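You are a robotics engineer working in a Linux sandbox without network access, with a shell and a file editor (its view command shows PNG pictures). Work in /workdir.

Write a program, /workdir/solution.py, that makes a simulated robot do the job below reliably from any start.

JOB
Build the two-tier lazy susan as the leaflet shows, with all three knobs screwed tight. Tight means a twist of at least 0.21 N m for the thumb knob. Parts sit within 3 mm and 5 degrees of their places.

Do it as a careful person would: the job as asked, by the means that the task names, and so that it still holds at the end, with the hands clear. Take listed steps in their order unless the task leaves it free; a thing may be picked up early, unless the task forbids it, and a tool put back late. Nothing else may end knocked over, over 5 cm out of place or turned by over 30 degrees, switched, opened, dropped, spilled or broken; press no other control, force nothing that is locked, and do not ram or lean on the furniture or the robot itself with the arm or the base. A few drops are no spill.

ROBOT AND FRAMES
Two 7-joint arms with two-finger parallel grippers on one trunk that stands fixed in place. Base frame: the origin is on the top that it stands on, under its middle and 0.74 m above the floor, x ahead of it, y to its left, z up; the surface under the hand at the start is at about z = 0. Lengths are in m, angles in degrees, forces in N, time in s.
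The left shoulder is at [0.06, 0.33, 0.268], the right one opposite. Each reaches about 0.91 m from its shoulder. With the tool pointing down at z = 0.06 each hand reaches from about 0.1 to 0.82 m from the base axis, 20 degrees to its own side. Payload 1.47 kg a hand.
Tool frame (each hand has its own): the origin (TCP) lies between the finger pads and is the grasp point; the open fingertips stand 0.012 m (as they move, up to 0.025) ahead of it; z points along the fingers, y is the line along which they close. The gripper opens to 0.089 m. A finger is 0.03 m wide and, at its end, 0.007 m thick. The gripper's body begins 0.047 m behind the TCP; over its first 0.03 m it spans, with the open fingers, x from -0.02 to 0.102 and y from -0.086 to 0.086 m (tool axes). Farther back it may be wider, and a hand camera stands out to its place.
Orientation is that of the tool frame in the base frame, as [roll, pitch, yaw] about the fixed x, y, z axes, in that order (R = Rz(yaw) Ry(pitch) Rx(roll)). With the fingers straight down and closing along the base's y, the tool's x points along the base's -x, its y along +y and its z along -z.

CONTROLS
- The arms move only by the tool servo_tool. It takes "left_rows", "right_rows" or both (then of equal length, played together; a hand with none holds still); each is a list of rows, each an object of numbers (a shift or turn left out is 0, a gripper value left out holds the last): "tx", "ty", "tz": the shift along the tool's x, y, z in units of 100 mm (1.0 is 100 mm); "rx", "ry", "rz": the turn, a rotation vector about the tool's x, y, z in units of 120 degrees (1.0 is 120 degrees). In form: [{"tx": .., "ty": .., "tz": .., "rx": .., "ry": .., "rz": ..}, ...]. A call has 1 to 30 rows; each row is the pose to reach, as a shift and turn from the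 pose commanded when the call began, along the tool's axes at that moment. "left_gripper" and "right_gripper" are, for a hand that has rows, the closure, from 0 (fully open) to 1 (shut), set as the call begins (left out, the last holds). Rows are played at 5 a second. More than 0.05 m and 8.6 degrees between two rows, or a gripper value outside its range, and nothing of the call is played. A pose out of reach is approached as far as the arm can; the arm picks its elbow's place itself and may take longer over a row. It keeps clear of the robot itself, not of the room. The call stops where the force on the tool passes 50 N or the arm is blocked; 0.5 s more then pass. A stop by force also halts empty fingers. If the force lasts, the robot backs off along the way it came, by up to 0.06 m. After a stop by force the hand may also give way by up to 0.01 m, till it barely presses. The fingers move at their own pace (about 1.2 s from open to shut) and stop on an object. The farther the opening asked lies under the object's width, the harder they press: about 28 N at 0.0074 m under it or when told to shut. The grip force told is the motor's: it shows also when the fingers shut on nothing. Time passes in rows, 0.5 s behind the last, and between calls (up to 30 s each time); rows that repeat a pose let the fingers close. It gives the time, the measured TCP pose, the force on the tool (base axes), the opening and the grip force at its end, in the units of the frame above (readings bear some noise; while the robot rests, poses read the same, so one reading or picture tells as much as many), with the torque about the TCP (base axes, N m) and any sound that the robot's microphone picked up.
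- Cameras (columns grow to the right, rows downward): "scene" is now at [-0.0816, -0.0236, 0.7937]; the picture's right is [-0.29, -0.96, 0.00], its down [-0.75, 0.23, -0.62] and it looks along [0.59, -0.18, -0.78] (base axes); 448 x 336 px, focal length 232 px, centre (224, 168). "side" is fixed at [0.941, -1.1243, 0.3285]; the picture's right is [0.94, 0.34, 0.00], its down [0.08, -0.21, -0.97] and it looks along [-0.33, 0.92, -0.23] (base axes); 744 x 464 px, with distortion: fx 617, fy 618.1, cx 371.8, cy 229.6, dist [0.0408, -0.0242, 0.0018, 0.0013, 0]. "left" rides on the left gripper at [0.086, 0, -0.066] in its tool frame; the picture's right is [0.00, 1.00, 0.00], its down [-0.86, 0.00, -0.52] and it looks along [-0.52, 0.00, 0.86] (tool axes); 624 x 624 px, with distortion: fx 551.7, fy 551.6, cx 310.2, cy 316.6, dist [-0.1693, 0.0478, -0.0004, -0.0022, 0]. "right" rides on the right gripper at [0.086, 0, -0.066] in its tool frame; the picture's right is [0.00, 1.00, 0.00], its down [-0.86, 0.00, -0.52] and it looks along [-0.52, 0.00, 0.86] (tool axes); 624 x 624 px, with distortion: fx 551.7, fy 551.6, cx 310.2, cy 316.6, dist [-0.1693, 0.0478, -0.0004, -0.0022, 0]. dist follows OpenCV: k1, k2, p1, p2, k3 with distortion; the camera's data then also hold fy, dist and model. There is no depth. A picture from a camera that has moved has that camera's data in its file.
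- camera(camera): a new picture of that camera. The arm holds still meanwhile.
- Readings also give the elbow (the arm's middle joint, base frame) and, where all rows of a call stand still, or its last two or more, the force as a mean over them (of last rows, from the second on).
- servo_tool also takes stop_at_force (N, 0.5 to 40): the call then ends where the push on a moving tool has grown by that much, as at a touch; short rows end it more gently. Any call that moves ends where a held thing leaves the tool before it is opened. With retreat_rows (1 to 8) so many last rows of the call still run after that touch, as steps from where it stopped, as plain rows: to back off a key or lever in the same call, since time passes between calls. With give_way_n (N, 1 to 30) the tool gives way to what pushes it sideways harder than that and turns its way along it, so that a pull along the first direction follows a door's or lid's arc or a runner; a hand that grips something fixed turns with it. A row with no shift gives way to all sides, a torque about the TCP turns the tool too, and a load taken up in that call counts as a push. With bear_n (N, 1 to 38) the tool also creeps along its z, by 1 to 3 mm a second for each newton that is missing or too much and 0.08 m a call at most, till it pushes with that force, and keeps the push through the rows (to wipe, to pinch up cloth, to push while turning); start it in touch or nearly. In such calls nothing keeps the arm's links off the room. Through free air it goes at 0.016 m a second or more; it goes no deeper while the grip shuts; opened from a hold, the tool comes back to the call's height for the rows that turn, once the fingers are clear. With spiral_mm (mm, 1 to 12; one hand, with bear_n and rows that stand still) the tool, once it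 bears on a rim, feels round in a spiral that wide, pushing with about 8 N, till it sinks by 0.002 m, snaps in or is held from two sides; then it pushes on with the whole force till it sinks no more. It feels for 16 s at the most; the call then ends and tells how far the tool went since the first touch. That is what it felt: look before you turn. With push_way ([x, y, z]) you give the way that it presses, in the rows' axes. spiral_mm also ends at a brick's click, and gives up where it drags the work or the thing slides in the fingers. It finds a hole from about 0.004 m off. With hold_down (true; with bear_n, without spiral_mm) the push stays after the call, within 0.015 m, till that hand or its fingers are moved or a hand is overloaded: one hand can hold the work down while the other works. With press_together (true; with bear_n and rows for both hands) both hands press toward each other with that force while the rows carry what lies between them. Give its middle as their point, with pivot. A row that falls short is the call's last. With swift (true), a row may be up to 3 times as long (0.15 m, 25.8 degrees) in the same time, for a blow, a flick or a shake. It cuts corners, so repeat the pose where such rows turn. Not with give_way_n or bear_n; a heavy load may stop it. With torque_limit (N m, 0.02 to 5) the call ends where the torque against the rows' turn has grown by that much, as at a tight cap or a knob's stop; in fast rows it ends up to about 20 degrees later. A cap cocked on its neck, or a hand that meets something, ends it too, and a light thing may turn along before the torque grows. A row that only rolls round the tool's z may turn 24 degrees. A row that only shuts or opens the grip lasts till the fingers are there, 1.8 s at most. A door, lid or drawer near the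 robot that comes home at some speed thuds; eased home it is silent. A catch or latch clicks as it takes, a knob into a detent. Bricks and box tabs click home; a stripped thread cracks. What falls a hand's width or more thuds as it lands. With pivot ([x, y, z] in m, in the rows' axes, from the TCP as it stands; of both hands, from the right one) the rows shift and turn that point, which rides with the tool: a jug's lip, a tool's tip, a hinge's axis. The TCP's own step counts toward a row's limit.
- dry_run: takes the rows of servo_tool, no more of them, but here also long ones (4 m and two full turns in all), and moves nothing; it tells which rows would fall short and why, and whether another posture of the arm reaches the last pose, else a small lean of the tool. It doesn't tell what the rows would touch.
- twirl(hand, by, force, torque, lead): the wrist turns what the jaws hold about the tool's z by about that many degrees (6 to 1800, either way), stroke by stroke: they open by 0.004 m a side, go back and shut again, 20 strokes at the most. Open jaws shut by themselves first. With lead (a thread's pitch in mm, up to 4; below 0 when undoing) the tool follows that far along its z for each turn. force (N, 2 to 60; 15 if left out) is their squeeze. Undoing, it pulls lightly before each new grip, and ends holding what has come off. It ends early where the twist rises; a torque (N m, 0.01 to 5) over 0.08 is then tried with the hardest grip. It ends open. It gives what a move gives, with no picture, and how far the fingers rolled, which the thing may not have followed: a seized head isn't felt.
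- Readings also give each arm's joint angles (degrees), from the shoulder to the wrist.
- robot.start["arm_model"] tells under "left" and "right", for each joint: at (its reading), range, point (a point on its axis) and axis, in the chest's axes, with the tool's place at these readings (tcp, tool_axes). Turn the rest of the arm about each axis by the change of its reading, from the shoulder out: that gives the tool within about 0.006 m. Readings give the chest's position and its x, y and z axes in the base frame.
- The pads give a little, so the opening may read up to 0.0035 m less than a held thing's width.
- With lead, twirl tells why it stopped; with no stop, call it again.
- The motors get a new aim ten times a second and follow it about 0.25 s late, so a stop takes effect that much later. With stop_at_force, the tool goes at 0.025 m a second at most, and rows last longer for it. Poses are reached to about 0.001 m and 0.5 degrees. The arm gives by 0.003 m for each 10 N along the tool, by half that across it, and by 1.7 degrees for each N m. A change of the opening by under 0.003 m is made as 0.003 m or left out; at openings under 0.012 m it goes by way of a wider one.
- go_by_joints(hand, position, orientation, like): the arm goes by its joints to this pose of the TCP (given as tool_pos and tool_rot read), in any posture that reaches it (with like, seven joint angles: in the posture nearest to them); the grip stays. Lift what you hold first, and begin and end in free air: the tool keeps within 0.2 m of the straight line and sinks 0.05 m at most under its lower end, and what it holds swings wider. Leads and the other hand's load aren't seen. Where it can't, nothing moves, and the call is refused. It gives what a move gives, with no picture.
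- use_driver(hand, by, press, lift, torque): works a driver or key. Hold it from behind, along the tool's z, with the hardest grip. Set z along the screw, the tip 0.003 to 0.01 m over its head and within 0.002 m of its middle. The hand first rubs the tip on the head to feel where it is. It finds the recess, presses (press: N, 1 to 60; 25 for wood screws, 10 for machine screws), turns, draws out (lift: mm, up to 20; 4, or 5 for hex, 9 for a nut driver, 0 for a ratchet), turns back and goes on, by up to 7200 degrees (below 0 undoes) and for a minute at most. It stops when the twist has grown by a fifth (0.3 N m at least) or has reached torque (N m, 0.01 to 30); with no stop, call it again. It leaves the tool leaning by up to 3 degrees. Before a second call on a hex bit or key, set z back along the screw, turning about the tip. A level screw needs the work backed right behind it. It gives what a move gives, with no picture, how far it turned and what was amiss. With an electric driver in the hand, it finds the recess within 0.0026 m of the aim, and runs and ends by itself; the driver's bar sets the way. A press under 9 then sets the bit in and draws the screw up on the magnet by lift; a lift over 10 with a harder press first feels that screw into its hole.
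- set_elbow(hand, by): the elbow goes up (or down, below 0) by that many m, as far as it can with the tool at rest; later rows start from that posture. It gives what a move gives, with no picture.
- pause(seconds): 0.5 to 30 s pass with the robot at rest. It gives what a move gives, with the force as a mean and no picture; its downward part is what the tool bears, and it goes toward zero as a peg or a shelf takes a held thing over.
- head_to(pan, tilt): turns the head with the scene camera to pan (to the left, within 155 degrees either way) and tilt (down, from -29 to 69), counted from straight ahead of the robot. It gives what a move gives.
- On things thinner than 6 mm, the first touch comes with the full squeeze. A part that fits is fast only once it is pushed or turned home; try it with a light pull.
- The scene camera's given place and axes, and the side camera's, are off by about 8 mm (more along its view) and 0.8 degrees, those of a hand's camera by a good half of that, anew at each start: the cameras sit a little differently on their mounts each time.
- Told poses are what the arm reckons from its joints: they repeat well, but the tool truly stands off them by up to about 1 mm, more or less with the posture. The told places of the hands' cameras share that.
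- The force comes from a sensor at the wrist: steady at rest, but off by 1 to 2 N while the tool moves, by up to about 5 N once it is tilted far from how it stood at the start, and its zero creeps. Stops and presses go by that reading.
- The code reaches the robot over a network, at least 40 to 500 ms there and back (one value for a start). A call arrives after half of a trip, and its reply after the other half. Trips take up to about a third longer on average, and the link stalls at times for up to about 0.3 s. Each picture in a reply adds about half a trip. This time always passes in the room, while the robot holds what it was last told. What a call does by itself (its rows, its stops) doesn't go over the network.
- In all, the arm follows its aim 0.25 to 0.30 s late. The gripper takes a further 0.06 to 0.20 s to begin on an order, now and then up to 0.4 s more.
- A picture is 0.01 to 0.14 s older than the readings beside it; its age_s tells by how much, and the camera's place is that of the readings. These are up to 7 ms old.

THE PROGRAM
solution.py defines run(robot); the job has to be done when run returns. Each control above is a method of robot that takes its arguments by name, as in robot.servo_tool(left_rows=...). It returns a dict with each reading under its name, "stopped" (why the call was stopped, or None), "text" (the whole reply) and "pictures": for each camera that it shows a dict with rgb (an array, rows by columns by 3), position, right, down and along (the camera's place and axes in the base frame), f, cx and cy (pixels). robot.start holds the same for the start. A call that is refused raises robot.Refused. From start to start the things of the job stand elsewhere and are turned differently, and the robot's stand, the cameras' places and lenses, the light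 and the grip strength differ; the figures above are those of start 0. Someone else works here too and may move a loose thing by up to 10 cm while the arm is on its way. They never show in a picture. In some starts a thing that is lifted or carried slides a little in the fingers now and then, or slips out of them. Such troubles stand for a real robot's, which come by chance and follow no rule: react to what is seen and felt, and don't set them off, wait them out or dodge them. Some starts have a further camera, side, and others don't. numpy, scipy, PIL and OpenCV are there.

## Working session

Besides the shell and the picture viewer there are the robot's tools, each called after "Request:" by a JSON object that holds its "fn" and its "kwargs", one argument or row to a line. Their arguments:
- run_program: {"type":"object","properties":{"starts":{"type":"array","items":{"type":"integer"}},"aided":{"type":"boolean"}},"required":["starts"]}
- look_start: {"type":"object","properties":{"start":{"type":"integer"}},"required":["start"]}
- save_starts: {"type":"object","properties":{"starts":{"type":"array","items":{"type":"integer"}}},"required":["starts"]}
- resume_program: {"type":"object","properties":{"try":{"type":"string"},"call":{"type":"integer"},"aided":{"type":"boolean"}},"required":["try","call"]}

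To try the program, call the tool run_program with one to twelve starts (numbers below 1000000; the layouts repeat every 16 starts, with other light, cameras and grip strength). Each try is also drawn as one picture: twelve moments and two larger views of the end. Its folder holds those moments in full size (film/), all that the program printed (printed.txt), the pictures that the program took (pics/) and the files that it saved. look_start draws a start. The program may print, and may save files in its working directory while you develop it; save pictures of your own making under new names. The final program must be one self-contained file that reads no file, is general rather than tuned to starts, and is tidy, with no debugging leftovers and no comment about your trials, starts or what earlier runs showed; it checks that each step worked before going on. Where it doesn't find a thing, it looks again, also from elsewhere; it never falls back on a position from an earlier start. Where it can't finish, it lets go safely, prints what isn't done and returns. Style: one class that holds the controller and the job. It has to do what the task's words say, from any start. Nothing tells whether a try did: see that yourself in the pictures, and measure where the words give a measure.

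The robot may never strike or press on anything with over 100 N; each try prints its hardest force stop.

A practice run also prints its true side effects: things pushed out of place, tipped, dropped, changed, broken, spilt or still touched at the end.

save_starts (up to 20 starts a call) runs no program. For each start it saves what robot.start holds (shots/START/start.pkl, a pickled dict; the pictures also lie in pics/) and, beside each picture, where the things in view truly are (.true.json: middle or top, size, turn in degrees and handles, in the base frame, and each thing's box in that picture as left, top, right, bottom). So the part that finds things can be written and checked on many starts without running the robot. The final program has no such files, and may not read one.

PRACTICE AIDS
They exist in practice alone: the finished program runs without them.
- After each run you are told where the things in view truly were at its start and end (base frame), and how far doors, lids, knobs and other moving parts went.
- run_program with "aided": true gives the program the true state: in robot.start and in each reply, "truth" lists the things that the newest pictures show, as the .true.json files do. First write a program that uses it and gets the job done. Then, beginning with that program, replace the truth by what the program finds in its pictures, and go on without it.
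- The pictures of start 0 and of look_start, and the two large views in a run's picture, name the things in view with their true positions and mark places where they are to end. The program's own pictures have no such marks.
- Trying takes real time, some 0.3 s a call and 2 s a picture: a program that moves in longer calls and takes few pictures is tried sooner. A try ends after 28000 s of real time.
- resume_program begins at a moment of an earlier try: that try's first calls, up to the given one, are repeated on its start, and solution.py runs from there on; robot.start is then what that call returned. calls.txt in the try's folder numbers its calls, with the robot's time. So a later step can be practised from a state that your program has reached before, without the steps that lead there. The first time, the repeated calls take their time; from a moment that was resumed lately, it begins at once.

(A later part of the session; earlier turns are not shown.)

```bash
cd /workdir && sed -n 1,430p p2.py
```

```text
def leaflet_points(pose):
    return apply(pose @ LEAFLET_LEAN, grid(0, span(0.22, 4 * MM), np.arange(0, 0.315, 4 * MM)))


def find_cloth(views):
    """Points over the ground that the yellow cloth may cover."""
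    points = [np.empty((0, 3))]
    for view in views:
        yellow = colour_mask(view, (36, 70), 0.62) & (view.hidden == 0)
        rows, columns = np.nonzero(cv2.morphologyEx(yellow.astype(np.uint8), cv2.MORPH_OPEN, np.ones((15, 15)))[::4, ::4])
        if len(rows):
            points += [on_plane(view, np.c_[columns, rows] * 4, 0.05) + (0, 0, 0.06)]
    return np.vstack(points)


def looks_bare(views, x, y):
    """Whether the pictures show an even surface without any edge round this spot."""
    patch = grid(x + span(0.025, 2 * MM), y + span(0.025, 2 * MM), 0.005)
    shares = []
    for view in views:
        at = nearest(view, project(view, patch))
        if not view.hidden[at].any():
            shares.append(np.mean(edge_maps(view)[(slice(None), *at)].max(0) > 190))
    return bool(shares) and np.median(shares) < 0.01


# ---------------------------------------------------------------- room to move

SIDES = {"left": 1, "right": -1}
FULL_GAP = 0.0888
CELL = 2 * MM


def cloud(model, spacing):
    """Points that fill a model."""
    points = np.vstack([grid(shape.x + span(1.5 * shape.radius, spacing), shape.y + span(1.5 * shape.radius, spacing),
                             np.linspace(shape.z0, shape.z1, 2 + int((shape.z1 - shape.z0) / spacing / 2)))
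                        for shape in model])
    rims = [np.vstack(corners(shape, spacing)) for shape in model]
    return np.vstack([points[inside(model, points, margin=-0.1 * MM)], *rims])


CLOUDS = {kind: cloud(model, 4 * MM) for kind, model in MODELS.items()}


@lru_cache(maxsize=32)
def hand_points(gap):
    """Points over the fingers, the gripper's body, the camera and the wrist, in the tool frame."""
    body = [((-0.022, -0.086, -0.077), (0.03, 0.086, -0.047)), ((0.03, -0.05, -0.077), (0.102, 0.05, -0.047)),
            ((-0.04, -0.06, -0.115), (0.115, 0.06, -0.085)), ((-0.05, -0.05, -0.19), (0.05, 0.05, -0.115)),
            ((-0.1, -0.1, -0.29), (0.1, 0.1, -0.2))]
    boxes = [(box, 7 * MM) for box in finger_boxes(gap)] + [(box, 0.012 - box[1][2] / 12) for box in body]
    return np.vstack([grid(*(np.linspace(a, b, 2 + int((b - a) / spacing)) for a, b in zip(*box)))
                      for box, spacing in boxes])


def cells(points):
    return (np.clip(points[..., 0] / CELL + 0.5, 0, 499).astype(int),
            np.clip(points[..., 1] / CELL + 500.5, 0, 999).astype(int))


def height_map(points, margin):
    """The height of the highest point within margin of each cell of the table."""
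    heights = np.full((500, 1000), -0.002, np.float32)
    np.maximum.at(heights, cells(points), points[:, 2].astype(np.float32))
    size = 2 * round(margin / CELL) + 1
    return cv2.dilate(heights, cv2.getStructuringElement(cv2.MORPH_ELLIPSE, (size, size)))


def headroom(heights, tools, points):
    """How far points that ride on the tool stay above a height map."""
    placed = apply(tools, points)
    return (placed[..., 2] - heights[cells(placed)]).min(-1)


def shoulder(hand):
    return np.array([0.06, 0.33 * SIDES[hand], 0.268])


def bearing(hand, pose):
    x, y, _ = pose[:3, 3] - shoulder(hand)
    return np.degrees(np.arctan2(y, x))


def spare_reach(hand, tool):
    """How much farther the arm could stretch at this tool pose."""
    x, y, z = (tool[:3, 3] - shoulder(hand)) @ tool[:3, :3]
    return 0.644 - np.hypot(np.hypot(x, y) - 0.076, z - 0.247)


def within_reach(hand, tool, spare=0.0):
    """The tool pose, drawn toward the shoulder as far as the arm needs."""
    for _ in range(3):
        lacking = max(spare - spare_reach(hand, tool), 0)
        tool = shift(*(turn("z", bearing(hand, tool)) @ shift(-1.1 * lacking))[:3, 3]) @ tool
    return tool


def pointing_down(heading, pitch=0):
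    return turn("xz", (180, heading)) @ turn("y", pitch)


def coordinates(hand, tool):
    """Position, lean and heading of the tool; the heading is unwrapped to suit the wrist's range."""
    axis = np.cross((0, 0, -1), tool[:3, 2])
    lean = axis * np.arctan2(norm(axis), -tool[2, 2]) / (norm(axis) + 1e-12)
    ahead = bearing(hand, tool)
    heading = ahead + wrap(yaw_of(twist([0, 0, 0, *-lean]) @ tool) - ahead)
    return np.r_[tool[:3, 3], lean[:2], heading * DEG]


def tool_at(place):
    return twist([*place[:5], 0]) @ pointing_down(place[5] / DEG)


def eased(way, stride):
    """Tool poses along a way of coordinates that start and end gently."""
    steps = np.diff(way, axis=0)
    lengths = np.maximum(norm(steps[:, :3], axis=1) / stride, norm(steps[:, 3:], axis=1) / (6 * DEG))
    marks = np.r_[0, np.cumsum(lengths + 1e-9)]
    count = int(marks[-1]) + 3
    progress = np.cumsum(np.minimum(np.minimum(np.arange(count) + 1, count - np.arange(count)), 3))
    places = [np.interp(progress / progress[-1] * marks[-1], marks, column) for column in np.transpose(way)]
    return [tool_at(place) for place in np.transpose(places)]


def row(step):
    values = np.r_[step[:3, 3] * 10, Rotation.from_matrix(step[:3, :3]).as_rotvec() / (120 * DEG)]
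    return dict(zip(("tx", "ty", "tz", "rx", "ry", "rz"), map(float, values)))


def strain(hand, tool, gap, maps):
    """How awkward a tool pose is; infinite where the hand can't get there."""
    spare = min(spare_reach(hand, shift(z=z) @ tool) for z in (0, 0.04))
    if spare < 0.002 or -tool[2, 2] < np.cos(58 * DEG) or abs(tool[2, 1]) > 0.45:
        return np.inf
    place = coordinates(hand, tool)
    ahead = bearing(hand, tool) * DEG
    roll, lean = abs(place[5] - ahead), norm(place[3:5])
    tight, roomy = (headroom(heights, tool, hand_points(gap)) for heights in maps)
    if tight < -0.001 or roll + lean / 2 > 150 * DEG:
        return np.inf
    outward = max(tool[:2, 2] @ (np.cos(ahead), np.sin(ahead)) - 0.2, 0)
    return 0.3 * roll ** 2 + 4 * lean + 8 * outward + 60 * max(0.02 - spare, 0) + 2 * (roomy < -0.001)


Grasp = namedtuple("Grasp", "tool width cost seats")
Plan = namedtuple("Plan", "cost hand kind pose grasp width target")


def grasp(tip, width, pitch=0, spin=0, cost=0, seats=True):
    """A grip with the fingertips at tip (mm, in the part's frame); seats if it will do for fitting the part."""
    tool = turn("z", spin) @ shift(*np.multiply(tip, MM)) @ pointing_down(0, pitch) @ shift(z=-fingertip(width * MM))
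    return Grasp(tool, width * MM, cost, seats)


GRASPS = {
    "ring": [grasp((0, 47 * side, 4.5), 18) for side in (1, -1)],
    "lower tier": [grasp((0, 0, 5.5), 24)] + [grasp((0, 93.5 * side, 7), 3, cost=8) for side in (1, -1)],
    "post": [grasp((0, 0, 71), 12, pitch) for pitch in (0, 10, 20)] + [grasp((6.8, 0, 62), 12, -38)],
    "upper tier": [grasp((0, 93.5 * side, 5.5), 3, spin=spin) for side in (1, -1) for spin in range(0, 120, 15)],
    "knob": [grasp((0, 0, 9), 28), grasp((0, 0, 13), 28, 15), grasp((0.5, 0, 17), 28, -38, seats=False),
             grasp((0, 0, 7.5), 16, 142, seats=False)],
}
SYMMETRY = {"ring": 15, "lower tier": 15, "post": 90, "upper tier": 120, "knob": 15}
SUPPORT = {"ring": "base", "lower tier": "base", "post": "lower tier", "upper tier": "lower tier", "knob": "upper tier"}
ENTRY = {"ring": 0.006, "lower tier": 0.019, "post": 0.018, "upper tier": 0.014, "knob": 0.004}
THREAD_TRAVEL = 0.006
TIGHT, TIGHT_AIM = 0.21, 0.28
WORK_AREA = (0.56, 0.0, 0.28, 0.8)


def refit(views, kind, pose, play=0.006, extras=()):
    """Pose of a part that is expected within play of pose, or None if it isn't there."""
    model = [*MODELS[kind], *extras]
    if kind not in ("post", "knob"):
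        found, quality, _ = fit_disc(views, model, pose, play)
        return found if quality > 0.42 else None
    middle = pose @ shift(z=model[-1].z1 / 2)
    near = span(play, MM)
    found = search(views, model, pose, (near, near, span(play, 1.5 * MM), 0, 0, 0), middle)
    lean = 0.3 if abs(pose[2, 2]) > 0.999 else 5
    found, _ = fit(views, model, found, (3, 3, 3, lean, lean, 8 * (kind == "post")), middle, reach=6)
    if kind == "post":
        return found if edge_scores(views, POST_TOP, found[None])[0] > 0.3 else None
    return found if knob_cover(views, found) > 0.85 else None


def knob_cover(views, pose):
    """The least share of a knob's outline at pose that is black in a picture."""
    shares = []
    for view in views:
        shown = silhouette(view, "knob", pose) > view.hidden
        rgb = view.rgb[shown].astype(int)
        if shown.sum() > 100:
            shares.append(np.mean(2 * rgb.max(1) - rgb.min(1) < 125))
    return min(shares, default=0)


def held_pose(view, kind, hold):
    """Where the carried part sits in the tool frame, given where it sat before, and how well that matches."""
    model, before = MODELS[kind], view.tool @ hold
    pads = view.tool @ shift(z=fingertip(view.gap) - 0.008)
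    if kind == "post":
        slides = (0, 0, np.arange(-6, 30) * MM, 0, span(8 * DEG, 0.5 * DEG), 0)
        freedom = (0.1, 0.7, 3, 0.5, 1, 0.3)
    elif kind == "knob":
        slides = (0, 0, np.arange(-4, 20) * MM, 0, span(12 * DEG, 2 * DEG), 0)
        freedom = (0.1, 0.7, 3, 0.1, 0.3, 0)
    else:
        slides = (span(4 * MM, 2 * MM), 0, np.arange(-2, 10, 1.5) * MM, span(12 * DEG, DEG), span(8 * DEG, 2 * DEG), 0)
        freedom = (1, 0.7, 2, 4, 3, 1.5 * (kind != "ring"))
    kept, slid = (fit([view], model, start, freedom, pads, reach=6)
                  for start in (before, search([view], model, before, slides, pads)))
    pose, quality = slid if slid[1] > kept[1] + 0.04 + 0.015 * angle_between(slid[0], before) else kept
    return inv(view.tool) @ pose, quality


# ---------------------------------------------------------------- the robot and its job

class LazySusanBuilder:
    """Works with one arm at a time. A step that fails raises RuntimeError and is tried again."""

    def __init__(self, robot):
        self.robot = robot
        self.reading, self.tools = {}, {}
        self.note(robot.start)
        self.hand = "left"
        self.corrections = {hand: np.eye(4) for hand in SIDES}
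        self.load = None
        self.axis = None
        self.inspector = None
        self.built = {kind: [] for kind in SEATS}
        self.loose = {kind: [] for kind in GRASPS}
        self.leaflet = None
        self.clutter = np.empty((0, 3))
        self.table = None
        self.surveys = 0
        self.overview = []

    # ------------------------------------------------------------ moving

    def note(self, reply):
        self.reading = reply
        for hand in SIDES:
            rotation = Rotation.from_euler("xyz", reply[hand + "_tool_rot"], degrees=True)
            self.tools[hand] = frame(reply[hand + "_tool_pos"], rotation)

    @property
    def tool(self):
        return self.tools[self.hand]

    @property
    def gap(self):
        return self.reading[self.hand + "_finger_gap"]

    def follow(self, poses, **options):
        """Plays the tool poses as rows; returns whether they all were played."""
        start = self.tool
        for first in range(0, len(poses), 30):
            some = poses[first:first + 30]
            rows = {self.hand + "_rows": [row(inv(start) @ pose) for pose in some]}
            self.note(self.robot.servo_tool(**rows, **options))
            if self.reading["stopped"]:
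                return False
            start = some[-1]
        return True

    def glide(self, way, stride=0.03):
        poses = [within_reach(self.hand, pose) for pose in eased(way, stride)]
        if not self.follow(poses + poses[-1:]):
            raise RuntimeError(f"a move was cut short: {self.reading['stopped']}")

    def move(self, goal, stride=0.012):
        self.glide([coordinates(self.hand, pose) for pose in (self.tool, goal)], stride)

    def obstacles(self, but=None):
        things = [(kind, pose) for kind, poses in self.loose.items() for pose in poses if pose is not but]
        things += [(kind, self.axis @ seat) for kind, seats in self.built.items() for seat in seats]
        return np.vstack([self.clutter] + [apply(pose, CLOUDS[kind]) for kind, pose in things])

    def clearance(self, tools):
        """How far the hand and its load stay above everything known, at these tool poses."""
        points = hand_points(round(self.gap, 3))
        if self.load:
            points = np.vstack([points, apply(self.load.hold, CLOUDS[self.load.kind])])
        return headroom(np.maximum(height_map(self.obstacles(), 0.014), 0.02), np.array(tools), points)

    def travel(self, goal):
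        """Goes to goal on an arc over whatever is in the way."""
        start, end = (coordinates(self.hand, pose) for pose in (self.tool, goal))
        length = norm(end[:2] - start[:2]) + 0.1 * norm(end[3:] - start[3:])
        marks = np.linspace(0, length, 2 + int(length / 0.01))
        way = np.linspace(start, end, len(marks))
        needed = way[:, 2] + 0.014 - self.clearance([tool_at(place) for place in way])
        way[:, 2] = np.maximum(way[:, 2], (needed - np.abs(marks[:, None] - marks)).max(1))
        self.glide([start, *way, end], 0.022 if self.load else 0.04)

    def descend(self, depth, stride=MM, force=3.5):
        """Lowers the tool by depth or till it touches something; returns whether it touched."""
        drops = np.linspace(0, depth, 2 + int(depth / stride))[1:]
        return not self.follow([shift(z=-drop) @ self.tool for drop in drops], stop_at_force=force)

    def grip(self, gap):
        self.follow([self.tool], **{self.hand + "_gripper": float(np.clip(1 - gap / FULL_GAP, 0, 1))})

    def raise_elbow(self):
        """Brings the arm from its first posture to one with the elbow up and the camera on the far side."""
        side = SIDES[self.hand]
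        x, y, z = self.tool[:3, 3]
        way = np.vstack([np.linspace((0, 0, 0), (0, 0, 0.38 - z), 6)[1:],
                         np.linspace((0, 0, 0.38 - z), (0.5 - x, 0.33 * side - y, 0.38 - z), 16)[1:]])
        self.follow([shift(*step) @ self.tool for step in way])
        self.note(self.robot.go_by_joints(hand=self.hand, position=[0.52, 0.33 * side, 0.37],
                                          orientation=[180, 0, 0], like=[0, 0, 0, 95, 0, 80, 0]))

    def park(self):
        self.travel(shift(0.5, 0.5 * SIDES[self.hand], 0.33) @ pointing_down(15 * SIDES[self.hand]))

    def use(self, hand):
        if hand != self.hand:
            self.park()
            self.hand = hand

    # ------------------------------------------------------------ looking

    def look(self):
        picture = self.robot.camera(camera=self.hand)["pictures"][self.hand]
        view = make_view(picture, self.gap, self.corrections[self.hand])
        self.tools[self.hand] = view.tool
        return view

    def look_at(self, spot, distance, heading, pitch=12):
        """A view with spot in its middle, or as near to that as reach and obstacles allow."""
        ahead = bearing(self.hand, spot)
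        attitude = pointing_down(ahead + heading, pitch)
        tool = shift(*spot[:3, 3] - (attitude @ CAMERA_MOUNT @ shift(z=distance))[:3, 3]) @ attitude
        for _ in range(2):
            tool = within_reach(self.hand, tool, 0.012)
            tool = shift(z=max(0.022 - self.clearance(tool), 0)) @ tool
        self.travel(tool)
        return self.look()

    def scan(self):
        """Views from high up along this arm's half of the table, from other places at each survey."""
        x, pitch, offset = [(0.54, 24, 0), (0.6, 10, 0.05), (0.5, 26, 0.025)][self.surveys % 3]
        self.grip(FULL_GAP)
        views = []
        for y in np.linspace(0.06, 0.6, 5) - offset:
            self.travel(shift(x, y * SIDES[self.hand], 0.34) @ pointing_down(0, pitch))
            views.append(self.look())
        return views

    def calibrate(self, kind, pose):
        """Finds how the camera sits on this hand from views of a part from several sides."""
        sights = []
        for heading, pitch, distance in ((-85, 8, 0.3), (0, 22, 0.33), (85, 8, 0.3), (0, -5, 0.33)):
            view = self.look_at(pose, distance, heading, pitch)
            own = refit([view], kind, pose, play=0.02)
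            if own is None:
                raise RuntimeError(f"the {kind} isn't where it was")
            points, uv, normals = model_edges(view, MODELS[kind], inv(view.pose) @ own)
            shown = view.hidden[nearest(view, uv)] == 0
            sights.append((view, points[shown], uv[shown], normals[shown]))

        def misfit(x):
            errors = [((pixels(view, apply(inv(view.told @ twist(x[:6])) @ pose @ twist(x[6:]), points)) - uv)
                       * normals).sum(1) for view, points, uv, normals in sights]
            return np.concatenate([*errors, x * np.repeat((200, 150, 10, 10), 3)])

        best = least_squares(misfit, np.zeros(12), x_scale=MM)
        if np.std(best.fun) > 0.8:
            raise RuntimeError(f"the views of the {kind} disagree")
        self.corrections[self.hand] = twist(best.x[:6])
        return np.std(best.fun)

    def find_surroundings(self):
        views = []
        for hand, side in SIDES.items():
            self.use(hand)
            for y in (0.06, 0.4):
                self.travel(shift(0.5, (y + 0.05 * (self.surveys % 3)) * side, 0.36) @ pointing_down(0, -3))
                views.append(self.look())
        self.leaflet = find_leaflet(views)
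        if self.leaflet is None:
            raise RuntimeError("the leaflet wasn't seen")
        self.clutter = np.vstack([leaflet_points(self.leaflet), find_cloth(views)])

    def get_ready(self):
        """Finds the obstacles, calibrates both cameras and takes stock of the parts."""
        if self.leaflet is None:
            self.find_surroundings()
        overview = []
        for hand in sorted(SIDES, key=lambda hand: hand != self.hand):
            self.use(hand)
            views = self.scan()
            self.mask_leaflet(views)
            half = (0.56, 0.3 * SIDES[hand], 0.28, 0.45)
            discs = self.find_discs(views, ("lower tier", "upper tier", "base"), half)
            if not discs:
                raise RuntimeError(f"the {hand} camera saw no part")
            self.calibrate(*min(discs.items(), key=lambda disc: apart(disc[1], shift(0.5, half[1])) + (disc[0] == "base")))
            for view in views:
                correct_view(view, self.corrections[hand])
            overview += views
        self.take_stock(overview)
        self.table = Delaunay([pose[:2, 3] for poses in [[self.axis], *self.loose.values()] for pose in poses])
        holders = [apply(pose, cloud([solid(12, 0, 12, sides=4)], 4 * MM)) for pose in self.loose["post"]]
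        self.clutter = np.vstack([self.clutter, *holders])

    def mask_leaflet(self, views):
        for view in views:
            points = leaflet_points(self.leaflet)[::7]
            ahead = apply(inv(view.pose), points)
            points = points[norm(ahead[:, :2], axis=1) < 1.1 * ahead[:, 2]]
            if len(points):
                paint(view.hidden, view, points)

    @staticmethod
    def find_discs(views, kinds, region):
        found = {}
        for kind in kinds:
            for pose in find_disc([without(view, found.items()) for view in views], kind, region):
                found[kind] = pose
        return found

    def lacking(self, kind):
        return len(SEATS[kind]) - len(self.built[kind])
```

```bash
cd /workdir && sed -n 431,830p p2.py
```

```text
    def take_stock(self, views):
        """Finds what is built so far and all the parts that are still loose."""
        self.mask_leaflet(views)
        self.overview = views
        for view in views:
            edge_maps(view)
        kinds = [kind for kind in ("lower tier", "upper tier", "ring") if self.lacking(kind)]
        discs = self.find_discs(views, kinds + ["base"] * self.lacking("lower tier"), WORK_AREA)
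        if "base" in discs:
            self.axis = levelled(discs["base"])
            self.built["base"] = SEATS["base"]
        if self.axis is None:
            raise RuntimeError("the base wasn't seen")
        for kind in self.loose:
            finder = {"post": find_posts, "knob": find_knobs}.get(kind)
            if not self.lacking(kind):
                self.loose[kind] = []
            elif finder:
                poses = [pose for pose in finder(views, WORK_AREA) if not self.is_seated(kind, pose)]
                self.loose[kind] = poses[:self.lacking(kind)]
            else:
                self.loose[kind] = [discs[kind]] if kind in discs else []

    def survey(self):
        views = []
        for hand in sorted(SIDES, key=lambda hand: hand != self.hand):
            self.use(hand)
            views += self.scan()
        self.take_stock(views)

    def is_seated(self, kind, pose):
        """Whether a part at pose is in one of its places, however the carousel is turned."""
        seat = SEATS[kind][0]
        rise = pose[2, 3] - self.axis[2, 3] - seat[2, 3]
        return (abs(apart(pose, self.axis) - seat[0, 3]) < 0.003 and tilt_of(pose) < 4
                and -0.003 < rise < 0.003 + THREAD_TRAVEL * (kind == "knob"))

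    def inspect(self, kind):
        """Measures the assembly from close by and notes which parts of this kind are in place."""
        support = SUPPORT[kind]
        self.grip(FULL_GAP)
        spot = self.axis @ shift(z=SEATS[support][0][2, 3] + 0.04 * (support == "lower tier"))
        views = [self.look_at(spot, 0.25, heading, 15) for heading in (45, -45)]
        for top in [kind] * kind.endswith("tier") + [support]:
            pose = refit(views, top, self.axis @ SEATS[top][0], 0.009, self.standing_on(top))
            if pose is not None:
                break
        else:
            raise RuntimeError(f"the {support} isn't where it was")
        if top == kind and not self.is_seated(kind, pose):
            raise RuntimeError(f"the {kind} sits askew")
        self.axis = levelled(pose) @ inv(SEATS[top][0])
        poses = [pose if top == kind else None] if kind.endswith("tier") else [
            refit(views, kind, self.axis @ seat) for seat in SEATS[kind]]
        self.built[kind] = [inv(self.axis) @ pose for pose in poses if pose is not None and self.is_seated(kind, pose)]
        self.inspector = self.hand

    def standing_on(self, deck):
        """The solids of fitted posts and knobs that show above a part, in that part's frame."""
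        shapes = [shape for kind in ("post", "knob")
                  for shape in placed(MODELS[kind], [inv(SEATS[deck][0]) @ seat for seat in self.built[kind]])]
        return [shape for shape in shapes if shape.z1 > 0.008]

    # ------------------------------------------------------------ planning

    def free_seats(self, kind, turned=0):
        return [self.axis @ turn("z", turned) @ seat @ shift(z=THREAD_TRAVEL * (kind == "knob"))
                for seat in SEATS[kind] if all(apart(seat, taken) > 0.02 for taken in self.built[kind])]

    def maps(self, but=None):
        return [height_map(self.obstacles(but), margin) for margin in (0.004, 0.014)]

    def plan(self, kind, pose, targets, hands=SIDES, seating=True):
        """The easiest way for one hand to bring a part to one of the targets, or None."""
        maps = self.maps(but=pose)
        spins = [turn("z", angle) for angle in range(0, 360, SYMMETRY[kind])]
        plans = []
        for hand, way in product(hands, GRASPS[kind]):
            def easiest(poses):
                options = [place @ spin for place in poses for spin in spins]
                costs = [strain(hand, option @ way.tool, way.width + 0.016, maps) for option in options]
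                return min(costs), options[int(np.argmin(costs))]

            cost, source = easiest([pose])
            if cost < np.inf and (way.seats or not seating):
                more, target = easiest(targets)
                spin = inv(pose) @ source
                plans.append(Plan(cost + more + way.cost + 0.5 * (hand != self.hand), hand, kind, pose, spin @ way.tool, way.width, target @ inv(spin)))
        return min((plan for plan in plans if plan.cost < np.inf), key=lambda plan: plan.cost, default=None)

    # ------------------------------------------------------------ handling parts

    def pick(self, plan):
        """Looks at the part from two sides, grips it and lifts it clear."""
        kind, pose, opening = plan.kind, plan.pose, plan.width + 0.016
        self.use(plan.hand)
        self.grip(0.06)
        top = apply(pose, CLOUDS[kind])[:, 2].max()
        lift = shift(z=top + 0.015 - apply(pose @ plan.grasp, hand_points(opening))[:, 2].min())
        heading = coordinates(self.hand, pose @ plan.grasp)[5] / DEG - bearing(self.hand, pose)
        middle = pose @ shift(z=MODELS[kind][-1].z1 / 2)
        views = [self.look_at(middle, 0.26 if kind.endswith("tier") else 0.2, heading - np.copysign(60, heading), 5)]
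        for _ in range(4):
            pose = refit(views, kind, pose)
            if pose is None or refit(views[-1:], kind, pose, play=MM) is None:
                raise RuntimeError(f"the {kind} isn't where it was")
            if len(views) > 1 and apart(pose @ plan.grasp, self.tool) < 0.003:
                break
            self.travel(lift @ pose @ plan.grasp)
            views.append(self.look())
        self.move(lift @ pose @ plan.grasp)
        self.grip(opening)
        if self.descend(lift[2, 3], 3 * MM, 5) and self.tool[2, 3] > (pose @ plan.grasp)[2, 3] + 0.003:
            raise RuntimeError(f"the fingers met something above the {kind}")
        self.grip(0)
        if abs(self.gap - plan.width) > min(0.004, plan.width / 2):
            raise RuntimeError(f"the fingers didn't close on the {kind}")
        view = self.look()
        hold = inv(view.tool) @ pose
        hold = shift(y=-(hold @ plan.grasp)[1, 3]) @ hold
        self.load = SimpleNamespace(kind=kind, hold=hold, width=self.gap, origin=pose)
        self.loose[kind] = [other for other in self.loose[kind] if other is not plan.pose]
        self.move(shift(z=0.028) @ self.tool, 0.006)
        self.check_load()

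    def check_load(self):
        """Makes sure that the part is still held and sees how it sits in the fingers."""
        view = self.look()
        load = self.load
        if self.gap < load.width / 2:
            raise RuntimeError(f"the {load.kind} slipped out of the fingers")
        hold, quality = held_pose(view, load.kind, load.hold)
        if quality < 0.2:
            raise RuntimeError(f"the {load.kind} can't be made out in the fingers")
        load.hold = hold
        return view

    def lower_load(self, target, height):
        """Lowers the load from height onto target; returns how far above target it came to rest."""
        self.move(shift(z=height) @ target @ inv(self.load.hold))
        self.descend(height + 0.004)
        return (self.tool @ self.load.hold)[2, 3] - target[2, 3]

    def release(self):
        """Opens the fingers and lifts them off the part."""
        top = apply(self.tool @ self.load.hold, CLOUDS[self.load.kind])[:, 2].max()
        self.grip(self.load.width + 0.011)
        self.load = None
        lowest = apply(self.tool, hand_points(round(self.gap, 3)))[:, 2].min()
        self.move(shift(z=top + 0.015 - lowest) @ self.tool, 0.008)

    def seat_load(self, target):
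        """Brings the load over its seat, lines it up by sight and lowers it home."""
        kind = self.load.kind
        above = shift(z=ENTRY[kind] + 0.016)
        self.travel(above @ target @ inv(self.load.hold))
        for dx, dy in ((0, 0), (0, 0), (1.3, 0), (-1.3, 0), (0, 1.3), (0, -1.3), (2.6, 0), (-2.6, 0)):
            for _ in range(3):
                view = self.check_load()
                target = self.sight_seat(view) @ target
                goal = shift(z=ENTRY[kind] + 0.005) @ target @ inv(self.load.hold)
                if norm(goal[:3, 3] - self.tool[:3, 3]) < 0.002 and angle_between(goal, self.tool) < 1.5:
                    break
                self.move(goal)
            aside = shift(*self.tool[:2, :2] @ (dx * MM, dy * MM))
            if self.lower_load(aside @ target, ENTRY[kind] + 0.004) < 0.0022 + ENTRY[kind] / 8:
                self.built[kind] = self.built[kind] + [inv(self.axis) @ target]
                return self.release()
            self.move(goal)
        raise RuntimeError(f"the {kind} didn't go into its place")

    def sight_seat(self, view):
        """Measures the support past the load; returns how far it stands from where it was taken to be."""
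        kind = self.load.kind
        if kind.endswith("tier"):
            return np.eye(4)
        support = SUPPORT[kind]
        before = self.axis @ SEATS[support][0]
        pose, quality = fit([without(view, [(kind, view.tool @ self.load.hold)])], MODELS[support] + self.standing_on(support),
                            before, (1, 1, 0, 0, 0, 2 * (kind != "ring")), reach=6)
        if quality < 0.3:
            raise RuntimeError(f"the {support} isn't where it was")
        self.axis = pose @ inv(SEATS[support][0])
        return pose @ inv(before)

    def set_aside(self, kind, pose, toward):
        """Puts a part on a bare spot near toward: upright if the hand can, else on its side."""
        heights = height_map(self.obstacles(but=pose), 0.04)
        places = [shift(x, y, 0.009) for x, y in grid(np.arange(0.36, 0.72, 0.02), span(0.66, 0.02))
                  if (self.table.find_simplex(grid((x - 0.02, x + 0.03), y)) >= 0).all()]
        places = [place for place in places if apart(place, self.axis) > 0.17
                  and headroom(heights, place, CLOUDS[kind]) > 0 and looks_bare(self.overview, *place[:2, 3])]
        on_side = [turn("z", angle) @ shift(-0.018, 0, 0.014) @ turn("y", 90) for angle in range(0, 360, 30)]
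        for attitudes, place in product(([np.eye(4)], on_side), sorted(places, key=lambda place: apart(place, toward))[:24:2]):
            plan = self.plan(kind, pose, [place @ attitude for attitude in attitudes], seating=False)
            if plan:
                self.pick(plan)
                return self.put_down(plan.target)
        raise RuntimeError(f"no hand can take hold of the {kind}")

    def put_down(self, target):
        kind = self.load.kind
        self.travel(shift(z=0.025) @ target @ inv(self.load.hold))
        self.check_load()
        self.lower_load(shift(z=-0.01) @ target, 0.016)
        self.loose[kind].append(self.tool @ self.load.hold)
        self.release()

    def turn_carousel(self, angle):
        """Pinches the top tier's rim and leads it round by angle."""
        top = "upper tier" if self.built["upper tier"] else "lower tier"
        rim = SEATS[top][0][2, 3] + MODELS[top][0].z1
        sweep_ = np.linspace(0, angle, 2 + int(abs(angle) / 15))
        maps = [height_map(self.clutter, margin) for margin in (0.004, 0.014)]
        options = []
        for hand, side, spin in product(SIDES, (1, -1), range(0, 360, 15)):
            pinch = grasp((0, 93.5 * side, rim / MM - 8), 3, spin=spin).tool
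            if min(apart(pinch, station) for station in STATIONS) > 0.055:
                way = [self.axis @ turn("z", step) @ pinch for step in sweep_]
                options.append((max(strain(hand, tool, 0.02, maps) for tool in way), hand, way))
        cost, hand, way = min(options, key=lambda option: option[0])
        if cost == np.inf:
            raise RuntimeError("no hand can turn the carousel")
        self.use(hand)
        self.grip(0.018)
        self.travel(shift(z=0.025) @ way[0])
        if self.descend(0.025, 2 * MM):
            raise RuntimeError("the fingers met something above the rim")
        self.grip(0)
        self.glide([coordinates(hand, tool) for tool in way], 0.005)
        self.grip(0.016)
        self.axis, self.inspector = self.axis @ turn("z", angle), None
        self.move(shift(z=0.03) @ self.tool)

    def arrange(self, kind):
        """A plan for the next part of this kind; turns the carousel or regrips the part where needed."""
        for _ in range(5):
            if not self.loose[kind]:
                raise RuntimeError(f"no loose {kind} was seen")
            for angle in sorted(range(-180, 180, 20), key=abs):
                plans = [self.plan(kind, pose, self.free_seats(kind, angle)) for pose in self.loose[kind]]
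                if any(plans):
                    break
            if not any(plans):
                pose = self.loose[kind][0]
                self.set_aside(kind, pose, pose if tilt_of(pose) > 20 else shift(0.45))
            elif angle:
                self.turn_carousel(np.clip(angle + np.copysign(20, angle), -120, 120))
            else:
                return min(filter(None, plans), key=lambda plan: plan.cost)
        raise RuntimeError(f"the {kind} can't be brought to its place")

    def add(self, kind):
        """Puts all parts of a kind in their places and checks each by sight."""
        if self.inspector is None and self.built["ring"]:
            self.inspect(kind)
        for _ in range(12):
            if not self.lacking(kind):
                return
            plan = self.arrange(kind)
            self.use(plan.hand)
            if self.inspector == plan.hand:
                self.pick(plan)
                self.seat_load(plan.target)
            self.inspect(kind)
        raise RuntimeError(f"the {kind} doesn't stay in its place")

    def clear_space(self):
        """Moves knobs away that the tiers would put out of the hand's reach."""
        for pose in self.loose["knob"]:
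            if apart(pose, self.axis) < 0.135:
                self.set_aside("knob", pose, pose)

    # ------------------------------------------------------------ screwing

    def roll(self, angle, sink=0.0, stride=23, **options):
        """Rolls the tool clockwise about its own axis; returns whether it went the whole way."""
        shares = np.linspace(0, 1, 2 + int(abs(angle) / stride))[1:]
        return self.follow([self.tool @ shift(z=sink * s) @ turn("z", angle * s) for s in shares], **options)

    def torque(self):
        return self.reading[self.hand + "_wrist_torque"][2]

    def knob_grip(self, knob):
        """The tool pose that takes a knob across the carousel's radius, with the wrist wound back."""
        x, y, _ = knob[:3, 3] - self.axis[:3, 3]
        wound = bearing(self.hand, knob) + 70
        heading = wound + wrap(np.degrees(np.arctan2(y, x)) - wound, 180)
        return shift(x, y, 0.17) @ shift(*self.axis[:3, 3]) @ pointing_down(heading)

    def reach_knob(self, station):
        """Sets the open fingers of the hand that reaches it best round a knob."""
        def spare(hand, angle):
            return spare_reach(hand, self.axis @ turn("z", angle) @ STATIONS[station] @ shift(z=0.21) @ pointing_down(0))

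        hand = max(SIDES, key=lambda hand: min(spare(hand, 0), 0.03) + 0.001 * (hand == self.hand))
        if spare(hand, 0) < 0.005:
            self.turn_carousel(max((-90, -60, 60, 90), key=lambda angle: spare(hand, angle)))
        self.use(hand)
        self.inspect("knob")
        if self.lacking("knob"):
            raise RuntimeError("a knob isn't on its stud")
        self.grip(0.04)
        knob = self.axis @ self.built["knob"][station]
        self.travel(shift(z=0.036) @ self.knob_grip(knob))
        seen, _ = fit([self.look()], MODELS["knob"], knob, (0.3, 0.3, 0, 0, 0, 0), reach=6)
        self.move(shift(z=0.025) @ seen @ inv(knob) @ self.knob_grip(knob))
        if self.descend(0.025, 2.5 * MM, 5):
            raise RuntimeError("the fingers met something above the knob")

    def wind_back(self, start):
        """Lets go of the knob without any twist left in the frame, and rolls back to start."""
        self.grip(0.037)
        angle = (coordinates(self.hand, self.tool)[5] - coordinates(self.hand, start)[5]) / DEG
        self.roll(angle, self.tool[2, 3] - start[2, 3])

    def ease_off(self, rest):
        for _ in range(8):
            if self.torque() - rest < 0.04:
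                break
            self.roll(-np.clip(15 * (self.torque() - rest), 1, 4))

    def screw(self, station):
        """Runs a knob down its stud stroke by stroke, then tightens it in small steps."""
        self.reach_knob(station)
        start, rest = self.tool, self.torque()
        stroke = coordinates(self.hand, start)[5] / DEG - bearing(self.hand, start) + 150
        for _ in range(int(3600 / stroke)):
            self.grip(0)
            if abs(self.gap - 0.028) > 0.004:
                raise RuntimeError("the fingers didn't close on the knob")
            snug = not self.roll(stroke, stroke / 360 * MM, 18, torque_limit=0.08)
            self.ease_off(rest)
            self.wind_back(start)
            if snug:
                break
        rest = self.torque()
        self.grip(0)
        twists = [0.0]
        while max(twists) < TIGHT_AIM and len(twists) < 25:
            self.roll(5)
            twists.append(self.torque() - rest)
            if len(twists) > 4 and max(twists[:-3]) > max(TIGHT, max(twists) - 0.005):
                break
        self.ease_off(rest)
        self.grip(0.04)
        self.move(shift(z=0.04) @ self.tool)
        if max(twists) < TIGHT:
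            raise RuntimeError("the knob didn't come tight")
        return twists

    # ------------------------------------------------------------ the job

    def let_go(self):
        """Puts down what is still held, opens the fingers and lifts the hand clear."""
        if self.load and self.gap > self.load.width / 2:
            with suppress(RuntimeError):
                self.travel(shift(z=0.025) @ self.load.origin @ inv(self.load.hold))
            self.descend(0.06, 2 * MM)
        self.load = None
        self.grip(min(self.gap + 0.014, FULL_GAP))
        with suppress(RuntimeError):
            self.move(shift(z=np.clip(0.24 - self.tool[2, 3], 0, 0.15)) @ self.tool, 0.02)

    def attempt(self, step, *arguments):
        """Tries a step several times, looking over the table anew after each failure."""
        for tried in range(8):
            try:
                if tried and self.table is not None:
                    self.survey()
                step(*arguments)
                return True
            except (RuntimeError, self.robot.Refused) as trouble:
                print(f"Setback: {trouble}")
                self.surveys += 1
                self.inspector = None
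                self.let_go()
        return False

    def build(self):
        steps = [("find the parts", self.get_ready), ("clear the space round the base", self.clear_space)]
        steps += [(f"fit each {kind}", self.add, kind) for kind in GRASPS]
        steps += [(f"tighten knob {station + 1}", self.screw, station) for station in range(3)]
        for self.hand in SIDES:
            self.raise_elbow()
        while steps and self.attempt(*steps[0][1:]):
            steps.pop(0)
        with suppress(RuntimeError):
            self.park()
        print("Not done: " + "; ".join(step[0] for step in steps) if steps else "The lazy susan is built.")


def run(robot):
    LazySusanBuilder(robot).build()
```

```bash
cd /workdir && cat dbg.py && cat dv.py && cat lg.sh mk.sh && cat ed.py && ls
```

```text
# ================================================================ development logging
import builtins, pickle, time, traceback, functools
_LOG = SimpleNamespace(calls=0, t=0.0, depth=0, pics=[], truth=[], me=None)
def _w(*a):
    with open('log.txt', 'a') as f: f.write('%4d %6.1f ' % (_LOG.calls, _LOG.t) + ' ' * _LOG.depth + ' '.join(map(str, a)) + '\n')
def print(*a):
    builtins.print(_LOG.calls, *a); _w('PRINT', *a)
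def _S(x):
    if isinstance(x, np.ndarray) and x.shape == (4, 4): return '(%.1f %.1f %.1f y%.1f t%.1f)' % (*(x[:3, 3] * 1e3), yaw_of(x), tilt_of(x))
    if isinstance(x, Plan): return 'Plan[%.1f %s %s at %s tool %s -> %s tool %s]' % (x.cost, x.hand, x.kind, _S(x.pose), _S(x.pose @ x.grasp), _S(x.target), _S(x.target @ x.grasp))
    if isinstance(x, Solid): return ''
    if isinstance(x, SimpleNamespace): return 'v%s' % getattr(x, 'n', '?')
    if isinstance(x, (list, tuple)): return '[' + ' '.join(map(_S, x)) + ']'
    if isinstance(x, dict): return '{' + ' '.join('%s:%s' % (k, _S(v)) for k, v in x.items()) + '}'
    if isinstance(x, (float, np.floating)): return '%.4g' % x
    return str(x)
_NAMES = {'base': 'lazy susan base', 'ring': 'ball ring', 'post': 'square post', 'knob': 'thumb knob'}
def _T(kind, pose=None):
    o = [t for t in _LOG.truth or [] if t['name'] == _NAMES.get(kind, kind)]
    c = lambda t: np.array(t.get('centre', t.get('top')))
    if pose is not None and o: o = [min(o, key=lambda t: norm(c(t) - pose[:3, 3]))]
    return ' '.join('T<%.1f %.1f %.1f y%s t%s>' % (*(c(t)[:2] * 1e3), t['foot_top_z'][0] * 1e3, t.get('yaw'), t.get('tilt')) for t in o)
class _Robot:
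    def __init__(s, r): s._r = r; s.start = r.start; s.Refused = r.Refused
    def __getattr__(s, name):
        def call(**kw):
            _LOG.calls += 1
            r = getattr(s._r, name)(**kw)
            _LOG.t = r.get('time', _LOG.t)
            if name == 'camera': _LOG.truth = r.get('truth')
            else:
                h = _LOG.me.hand
                extra = {k: v for k, v in r.items() if not k.startswith(('left_', 'right_', 'chest', 'head')) and 'allow a turn' not in k and k not in ('stopped', 'text', 'time', 'truth', 'pictures', 'arm_model')}
                with open('moves.txt', 'a') as f:
                    f.write('%4d %6.1f %s %s n%d %s pos %s rot %s F %s M %s gap %s gf %s j %s %s %s\n' % (_LOG.calls, _LOG.t, name[:5], h[0], len(kw.get(h + '_rows', [])), {k[-8:]: round(v, 2) for k, v in kw.items() if isinstance(v, (int, float))} or '', r[h + '_tool_pos'], r[h + '_tool_rot'], r[h + '_wrist_force'], r[h + '_wrist_torque'], r[h + '_finger_gap'], r[h + '_grasp_force'], [round(j) for j in r[h + '_joint angles']], r['stopped'] or '', extra or ''))
                extra = {k: v for k, v in extra.items() if 'mean' not in k and not k.startswith('stopped')}
                if extra: _w('EXTRA', extra)
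            return r
        return call
def _trace(f, method=True, after=None):
    @functools.wraps(f)
    def g(*a, **kw):
        args = a[1:] if method else a
        if method and f.__name__ in _OPEN: _w(f.__name__ + ':', *map(_S, args))
        _LOG.depth += 1; t = time.process_time()
        try: out = f(*a, **kw)
        finally: _LOG.depth -= 1
        t = time.process_time() - t
        if after or f.__name__ not in _OPEN: _w(f.__name__, *(map(_S, args) if f.__name__ not in _OPEN else ''), '=>', _S(out), after(a, out) if after else '', '%.0fs' % t if t > 2 else '')
        return out
    return g
_OPEN = ('pick', 'seat_load', 'set_aside', 'put_down', 'turn_carousel', 'add', 'screw', 'tighten', 'survey', 'let_go', 'inspect', 'release')
_B = LazySusanBuilder
_AFTER = {'inspect': lambda a, o: 'axis ' + _S(a[0].axis) + ' built ' + _S(a[0].built[a[1]]),
          'take_stock': lambda a, o: 'axis ' + _S(a[0].axis) + ' ' + _S(a[0].loose),
          'calibrate': lambda a, o: _S(a[0].corrections[a[0].hand]), 'screw': lambda a, o: '', 'tighten': lambda a, o: '',
          'find_surroundings': lambda a, o: _S(a[0].leaflet)}
for _n in set(_OPEN) | set(_AFTER) | {'lower_load', 'sight_seat'}:
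    if hasattr(_B, _n): setattr(_B, _n, _trace(getattr(_B, _n), True, _AFTER.get(_n)))
refit = _trace(refit, False, lambda a, o: _T(a[1], a[2]))
held_pose = _trace(held_pose, False, lambda a, o: 'world ' + _S(a[0].tool @ o[0]) + _T(a[1], a[0].tool))
_look = _B.look
def _look2(self):
    v = _look(self); v.n = _LOG.calls
    _LOG.pics.append(dict(n=v.n, hand=self.hand, gap=v.gap, corr=self.corrections[self.hand], told=v.told, focal=v.focal, centre=v.centre, dist=v.distortion, truth=_LOG.truth,
                          load=self.load and dict(vars(self.load)), axis=self.axis, built=dict(self.built), loose={k: list(p) for k, p in self.loose.items()}, leaflet=self.leaflet, by=[f.name for f in traceback.extract_stack()[-7:-1] if f.name != 'g']))
    pickle.dump(_LOG.pics, open('pics.pkl', 'wb'))
    return v
_B.look = _look2
def run(robot):
    _LOG.me = _B(_Robot(robot))
    try: _LOG.me.build()
    except Exception: print(traceback.format_exc()[-1500:])
    _w('cpu', time.process_time())
from p1 import *
import pickle,time
from mont import mont
np.set_printoptions(precision=2,suppress=True,linewidth=200)
def load(run,n,corr=np.eye(4)):
    d=pickle.load(open(f'/workdir/runs/{run}/{n}.pkl','rb'));h=list(d['pictures'])[0]
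    v=make_view(d['pictures'][h],d[h+'_finger_gap'],corr);v.d=d;v.hand=h
    return v
def draw(v,items,scale=1,crop=None):
    im=v.rgb.copy()
    cs,_=cv2.findContours(1-v.hidden,cv2.RETR_LIST,cv2.CHAIN_APPROX_NONE);cv2.drawContours(im,cs,-1,(0,90,255),1)
    im=cv2.resize(im,None,fx=scale,fy=scale,interpolation=cv2.INTER_CUBIC)
    al=[]
    for m,T in items:
        _,uv,_=model_edges(v,MODELS[m] if isinstance(m,str) else m,inv(v.pose)@T);uv=uv[v.hidden[nearest(v,uv)]==0]; al.append(uv)
        for p in (uv+0.5)*scale-0.5: cv2.circle(im,(int(round(p[0])),int(round(p[1]))),1,(255,0,0),-1)
    if crop and len(np.vstack(al)):
        a=np.vstack(al);c=((a.min(0)+a.max(0))/2*scale)
        im=cv2.getRectSubPix(im,(crop,crop),(float(int(c[0]))+.5,float(int(c[1]))+.5))
    return im
NAMES={'base':'lazy susan base','ring':'ball ring','post':'square post','knob':'thumb knob'}
def S(T): return '(%.1f %.1f %.1f y%.1f t%.1f)'%(*(T[:3,3]*1e3),yaw_of(T),tilt_of(T))
import glob,json
from PIL import Image
exec(open('/workdir/p2.py').read())
_P={}
def rundir(run):
    return run if run.startswith('/') else sorted(glob.glob(f'/workdir/runs/{run}'))[-1]
def metas(run):
    d=rundir(run)
    if d not in _P:_P[d]={m['n']:m for m in pickle.load(open(d+'/pics.pkl','rb'))}
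    return _P[d]
def V(run,n,corr=None):
    m=metas(run)[n];T=m['told']
    fs=sorted([f for f in glob.glob(rundir(run)+'/pics/*.png') if '/000_' not in f],key=lambda f:int(f.split('/')[-1].split('_')[0]))
    fs=fs[len(fs)-len(metas(run)):]; m['file']=fs[list(metas(run)).index(n)]
    rgb=np.array(Image.open(m['file']).convert('RGB'))
    v=make_view(dict(rgb=rgb,position=T[:3,3],right=T[:3,0],down=T[:3,1],along=T[:3,2],f=m['focal'][0],fy=m['focal'][1],cx=m['centre'][0],cy=m['centre'][1],dist=m['dist']),m['gap'],m['corr'] if corr is None else corr)
    v.m=m;v.n=n;return v
def tline(R,a,b,names):
    last=None
    for n,m in metas(R).items():
        if a<=n<=b and m['truth']:
            s=' '.join('%s(%.0f %.0f %.0f y%.0f t%s)'%(t['name'].split()[-1][0],*(np.array(t['centre'][:2])*1e3),t['foot_top_z'][0]*1e3,t['yaw'],t['tilt']) for t in m['truth'] if t['name'] in [NAMES.get(k,k) for k in names])
            if s and s!=last: print(n,s,end=' | ');last=s
    print()
def picks(R):
    "yields (kind, origin pose, pre-grasp ns, grip n, carry ns)"
    M=list(metas(R).values())
    for i,m in enumerate(M):
        if m['load'] and not M[i-1]['load']:
            j=i
            while j<len(M) and M[j]['load']: j+=1
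            yield m['load']['kind'],m['load']['origin'],[M[i-3]['n'],M[i-2]['n']],M[i-1]['n'],[x['n'] for x in M[i:j]]
#!/bin/sh
# lg.sh run from to [pattern]
awk -v a=$2 -v b=$3 '$1>=a && $1<=b' /workdir/runs/$1/log.txt | grep -v "release:\|inspect:" | grep -E "${4:-.}" | sed 's/^ *//;s/  */ /g' | cut -d' ' -f1,3- | cut -c1-${W:-200}
cd /workdir; cat p1.py p2.py dbg.py > solution.py; python3 -c "import solution"
def edit(path,*pairs):
    s=open(path).read()
    for a,b in zip(pairs[::2],pairs[1::2]):
        if isinstance(a,tuple):
            assert s.count(a[0])==1,('start',a[0],s.count(a[0]))
            i=s.index(a[0]);j=s.index(a[1],i+1) if a[1] else len(s);s=s[:i]+b+s[j:]
        else:
            assert s.count(a)==1,(a,s.count(a));s=s.replace(a,b)
    open(path,'w').write(s)
cal0.pkl
dbg.py
dv.py
e1.py
e2.py
e3.py
e4.py
e5.py
e6.py
e7.py
ed.py
g1.py
g2.py
g3.py
lg.sh
lib.py
mk.sh
mont.py
p1.py
p2.py
pics
runs
shots
solution.py
start0
t1.py
t2.py
t3.py
t4.py
tr.py
v
vis.py
```

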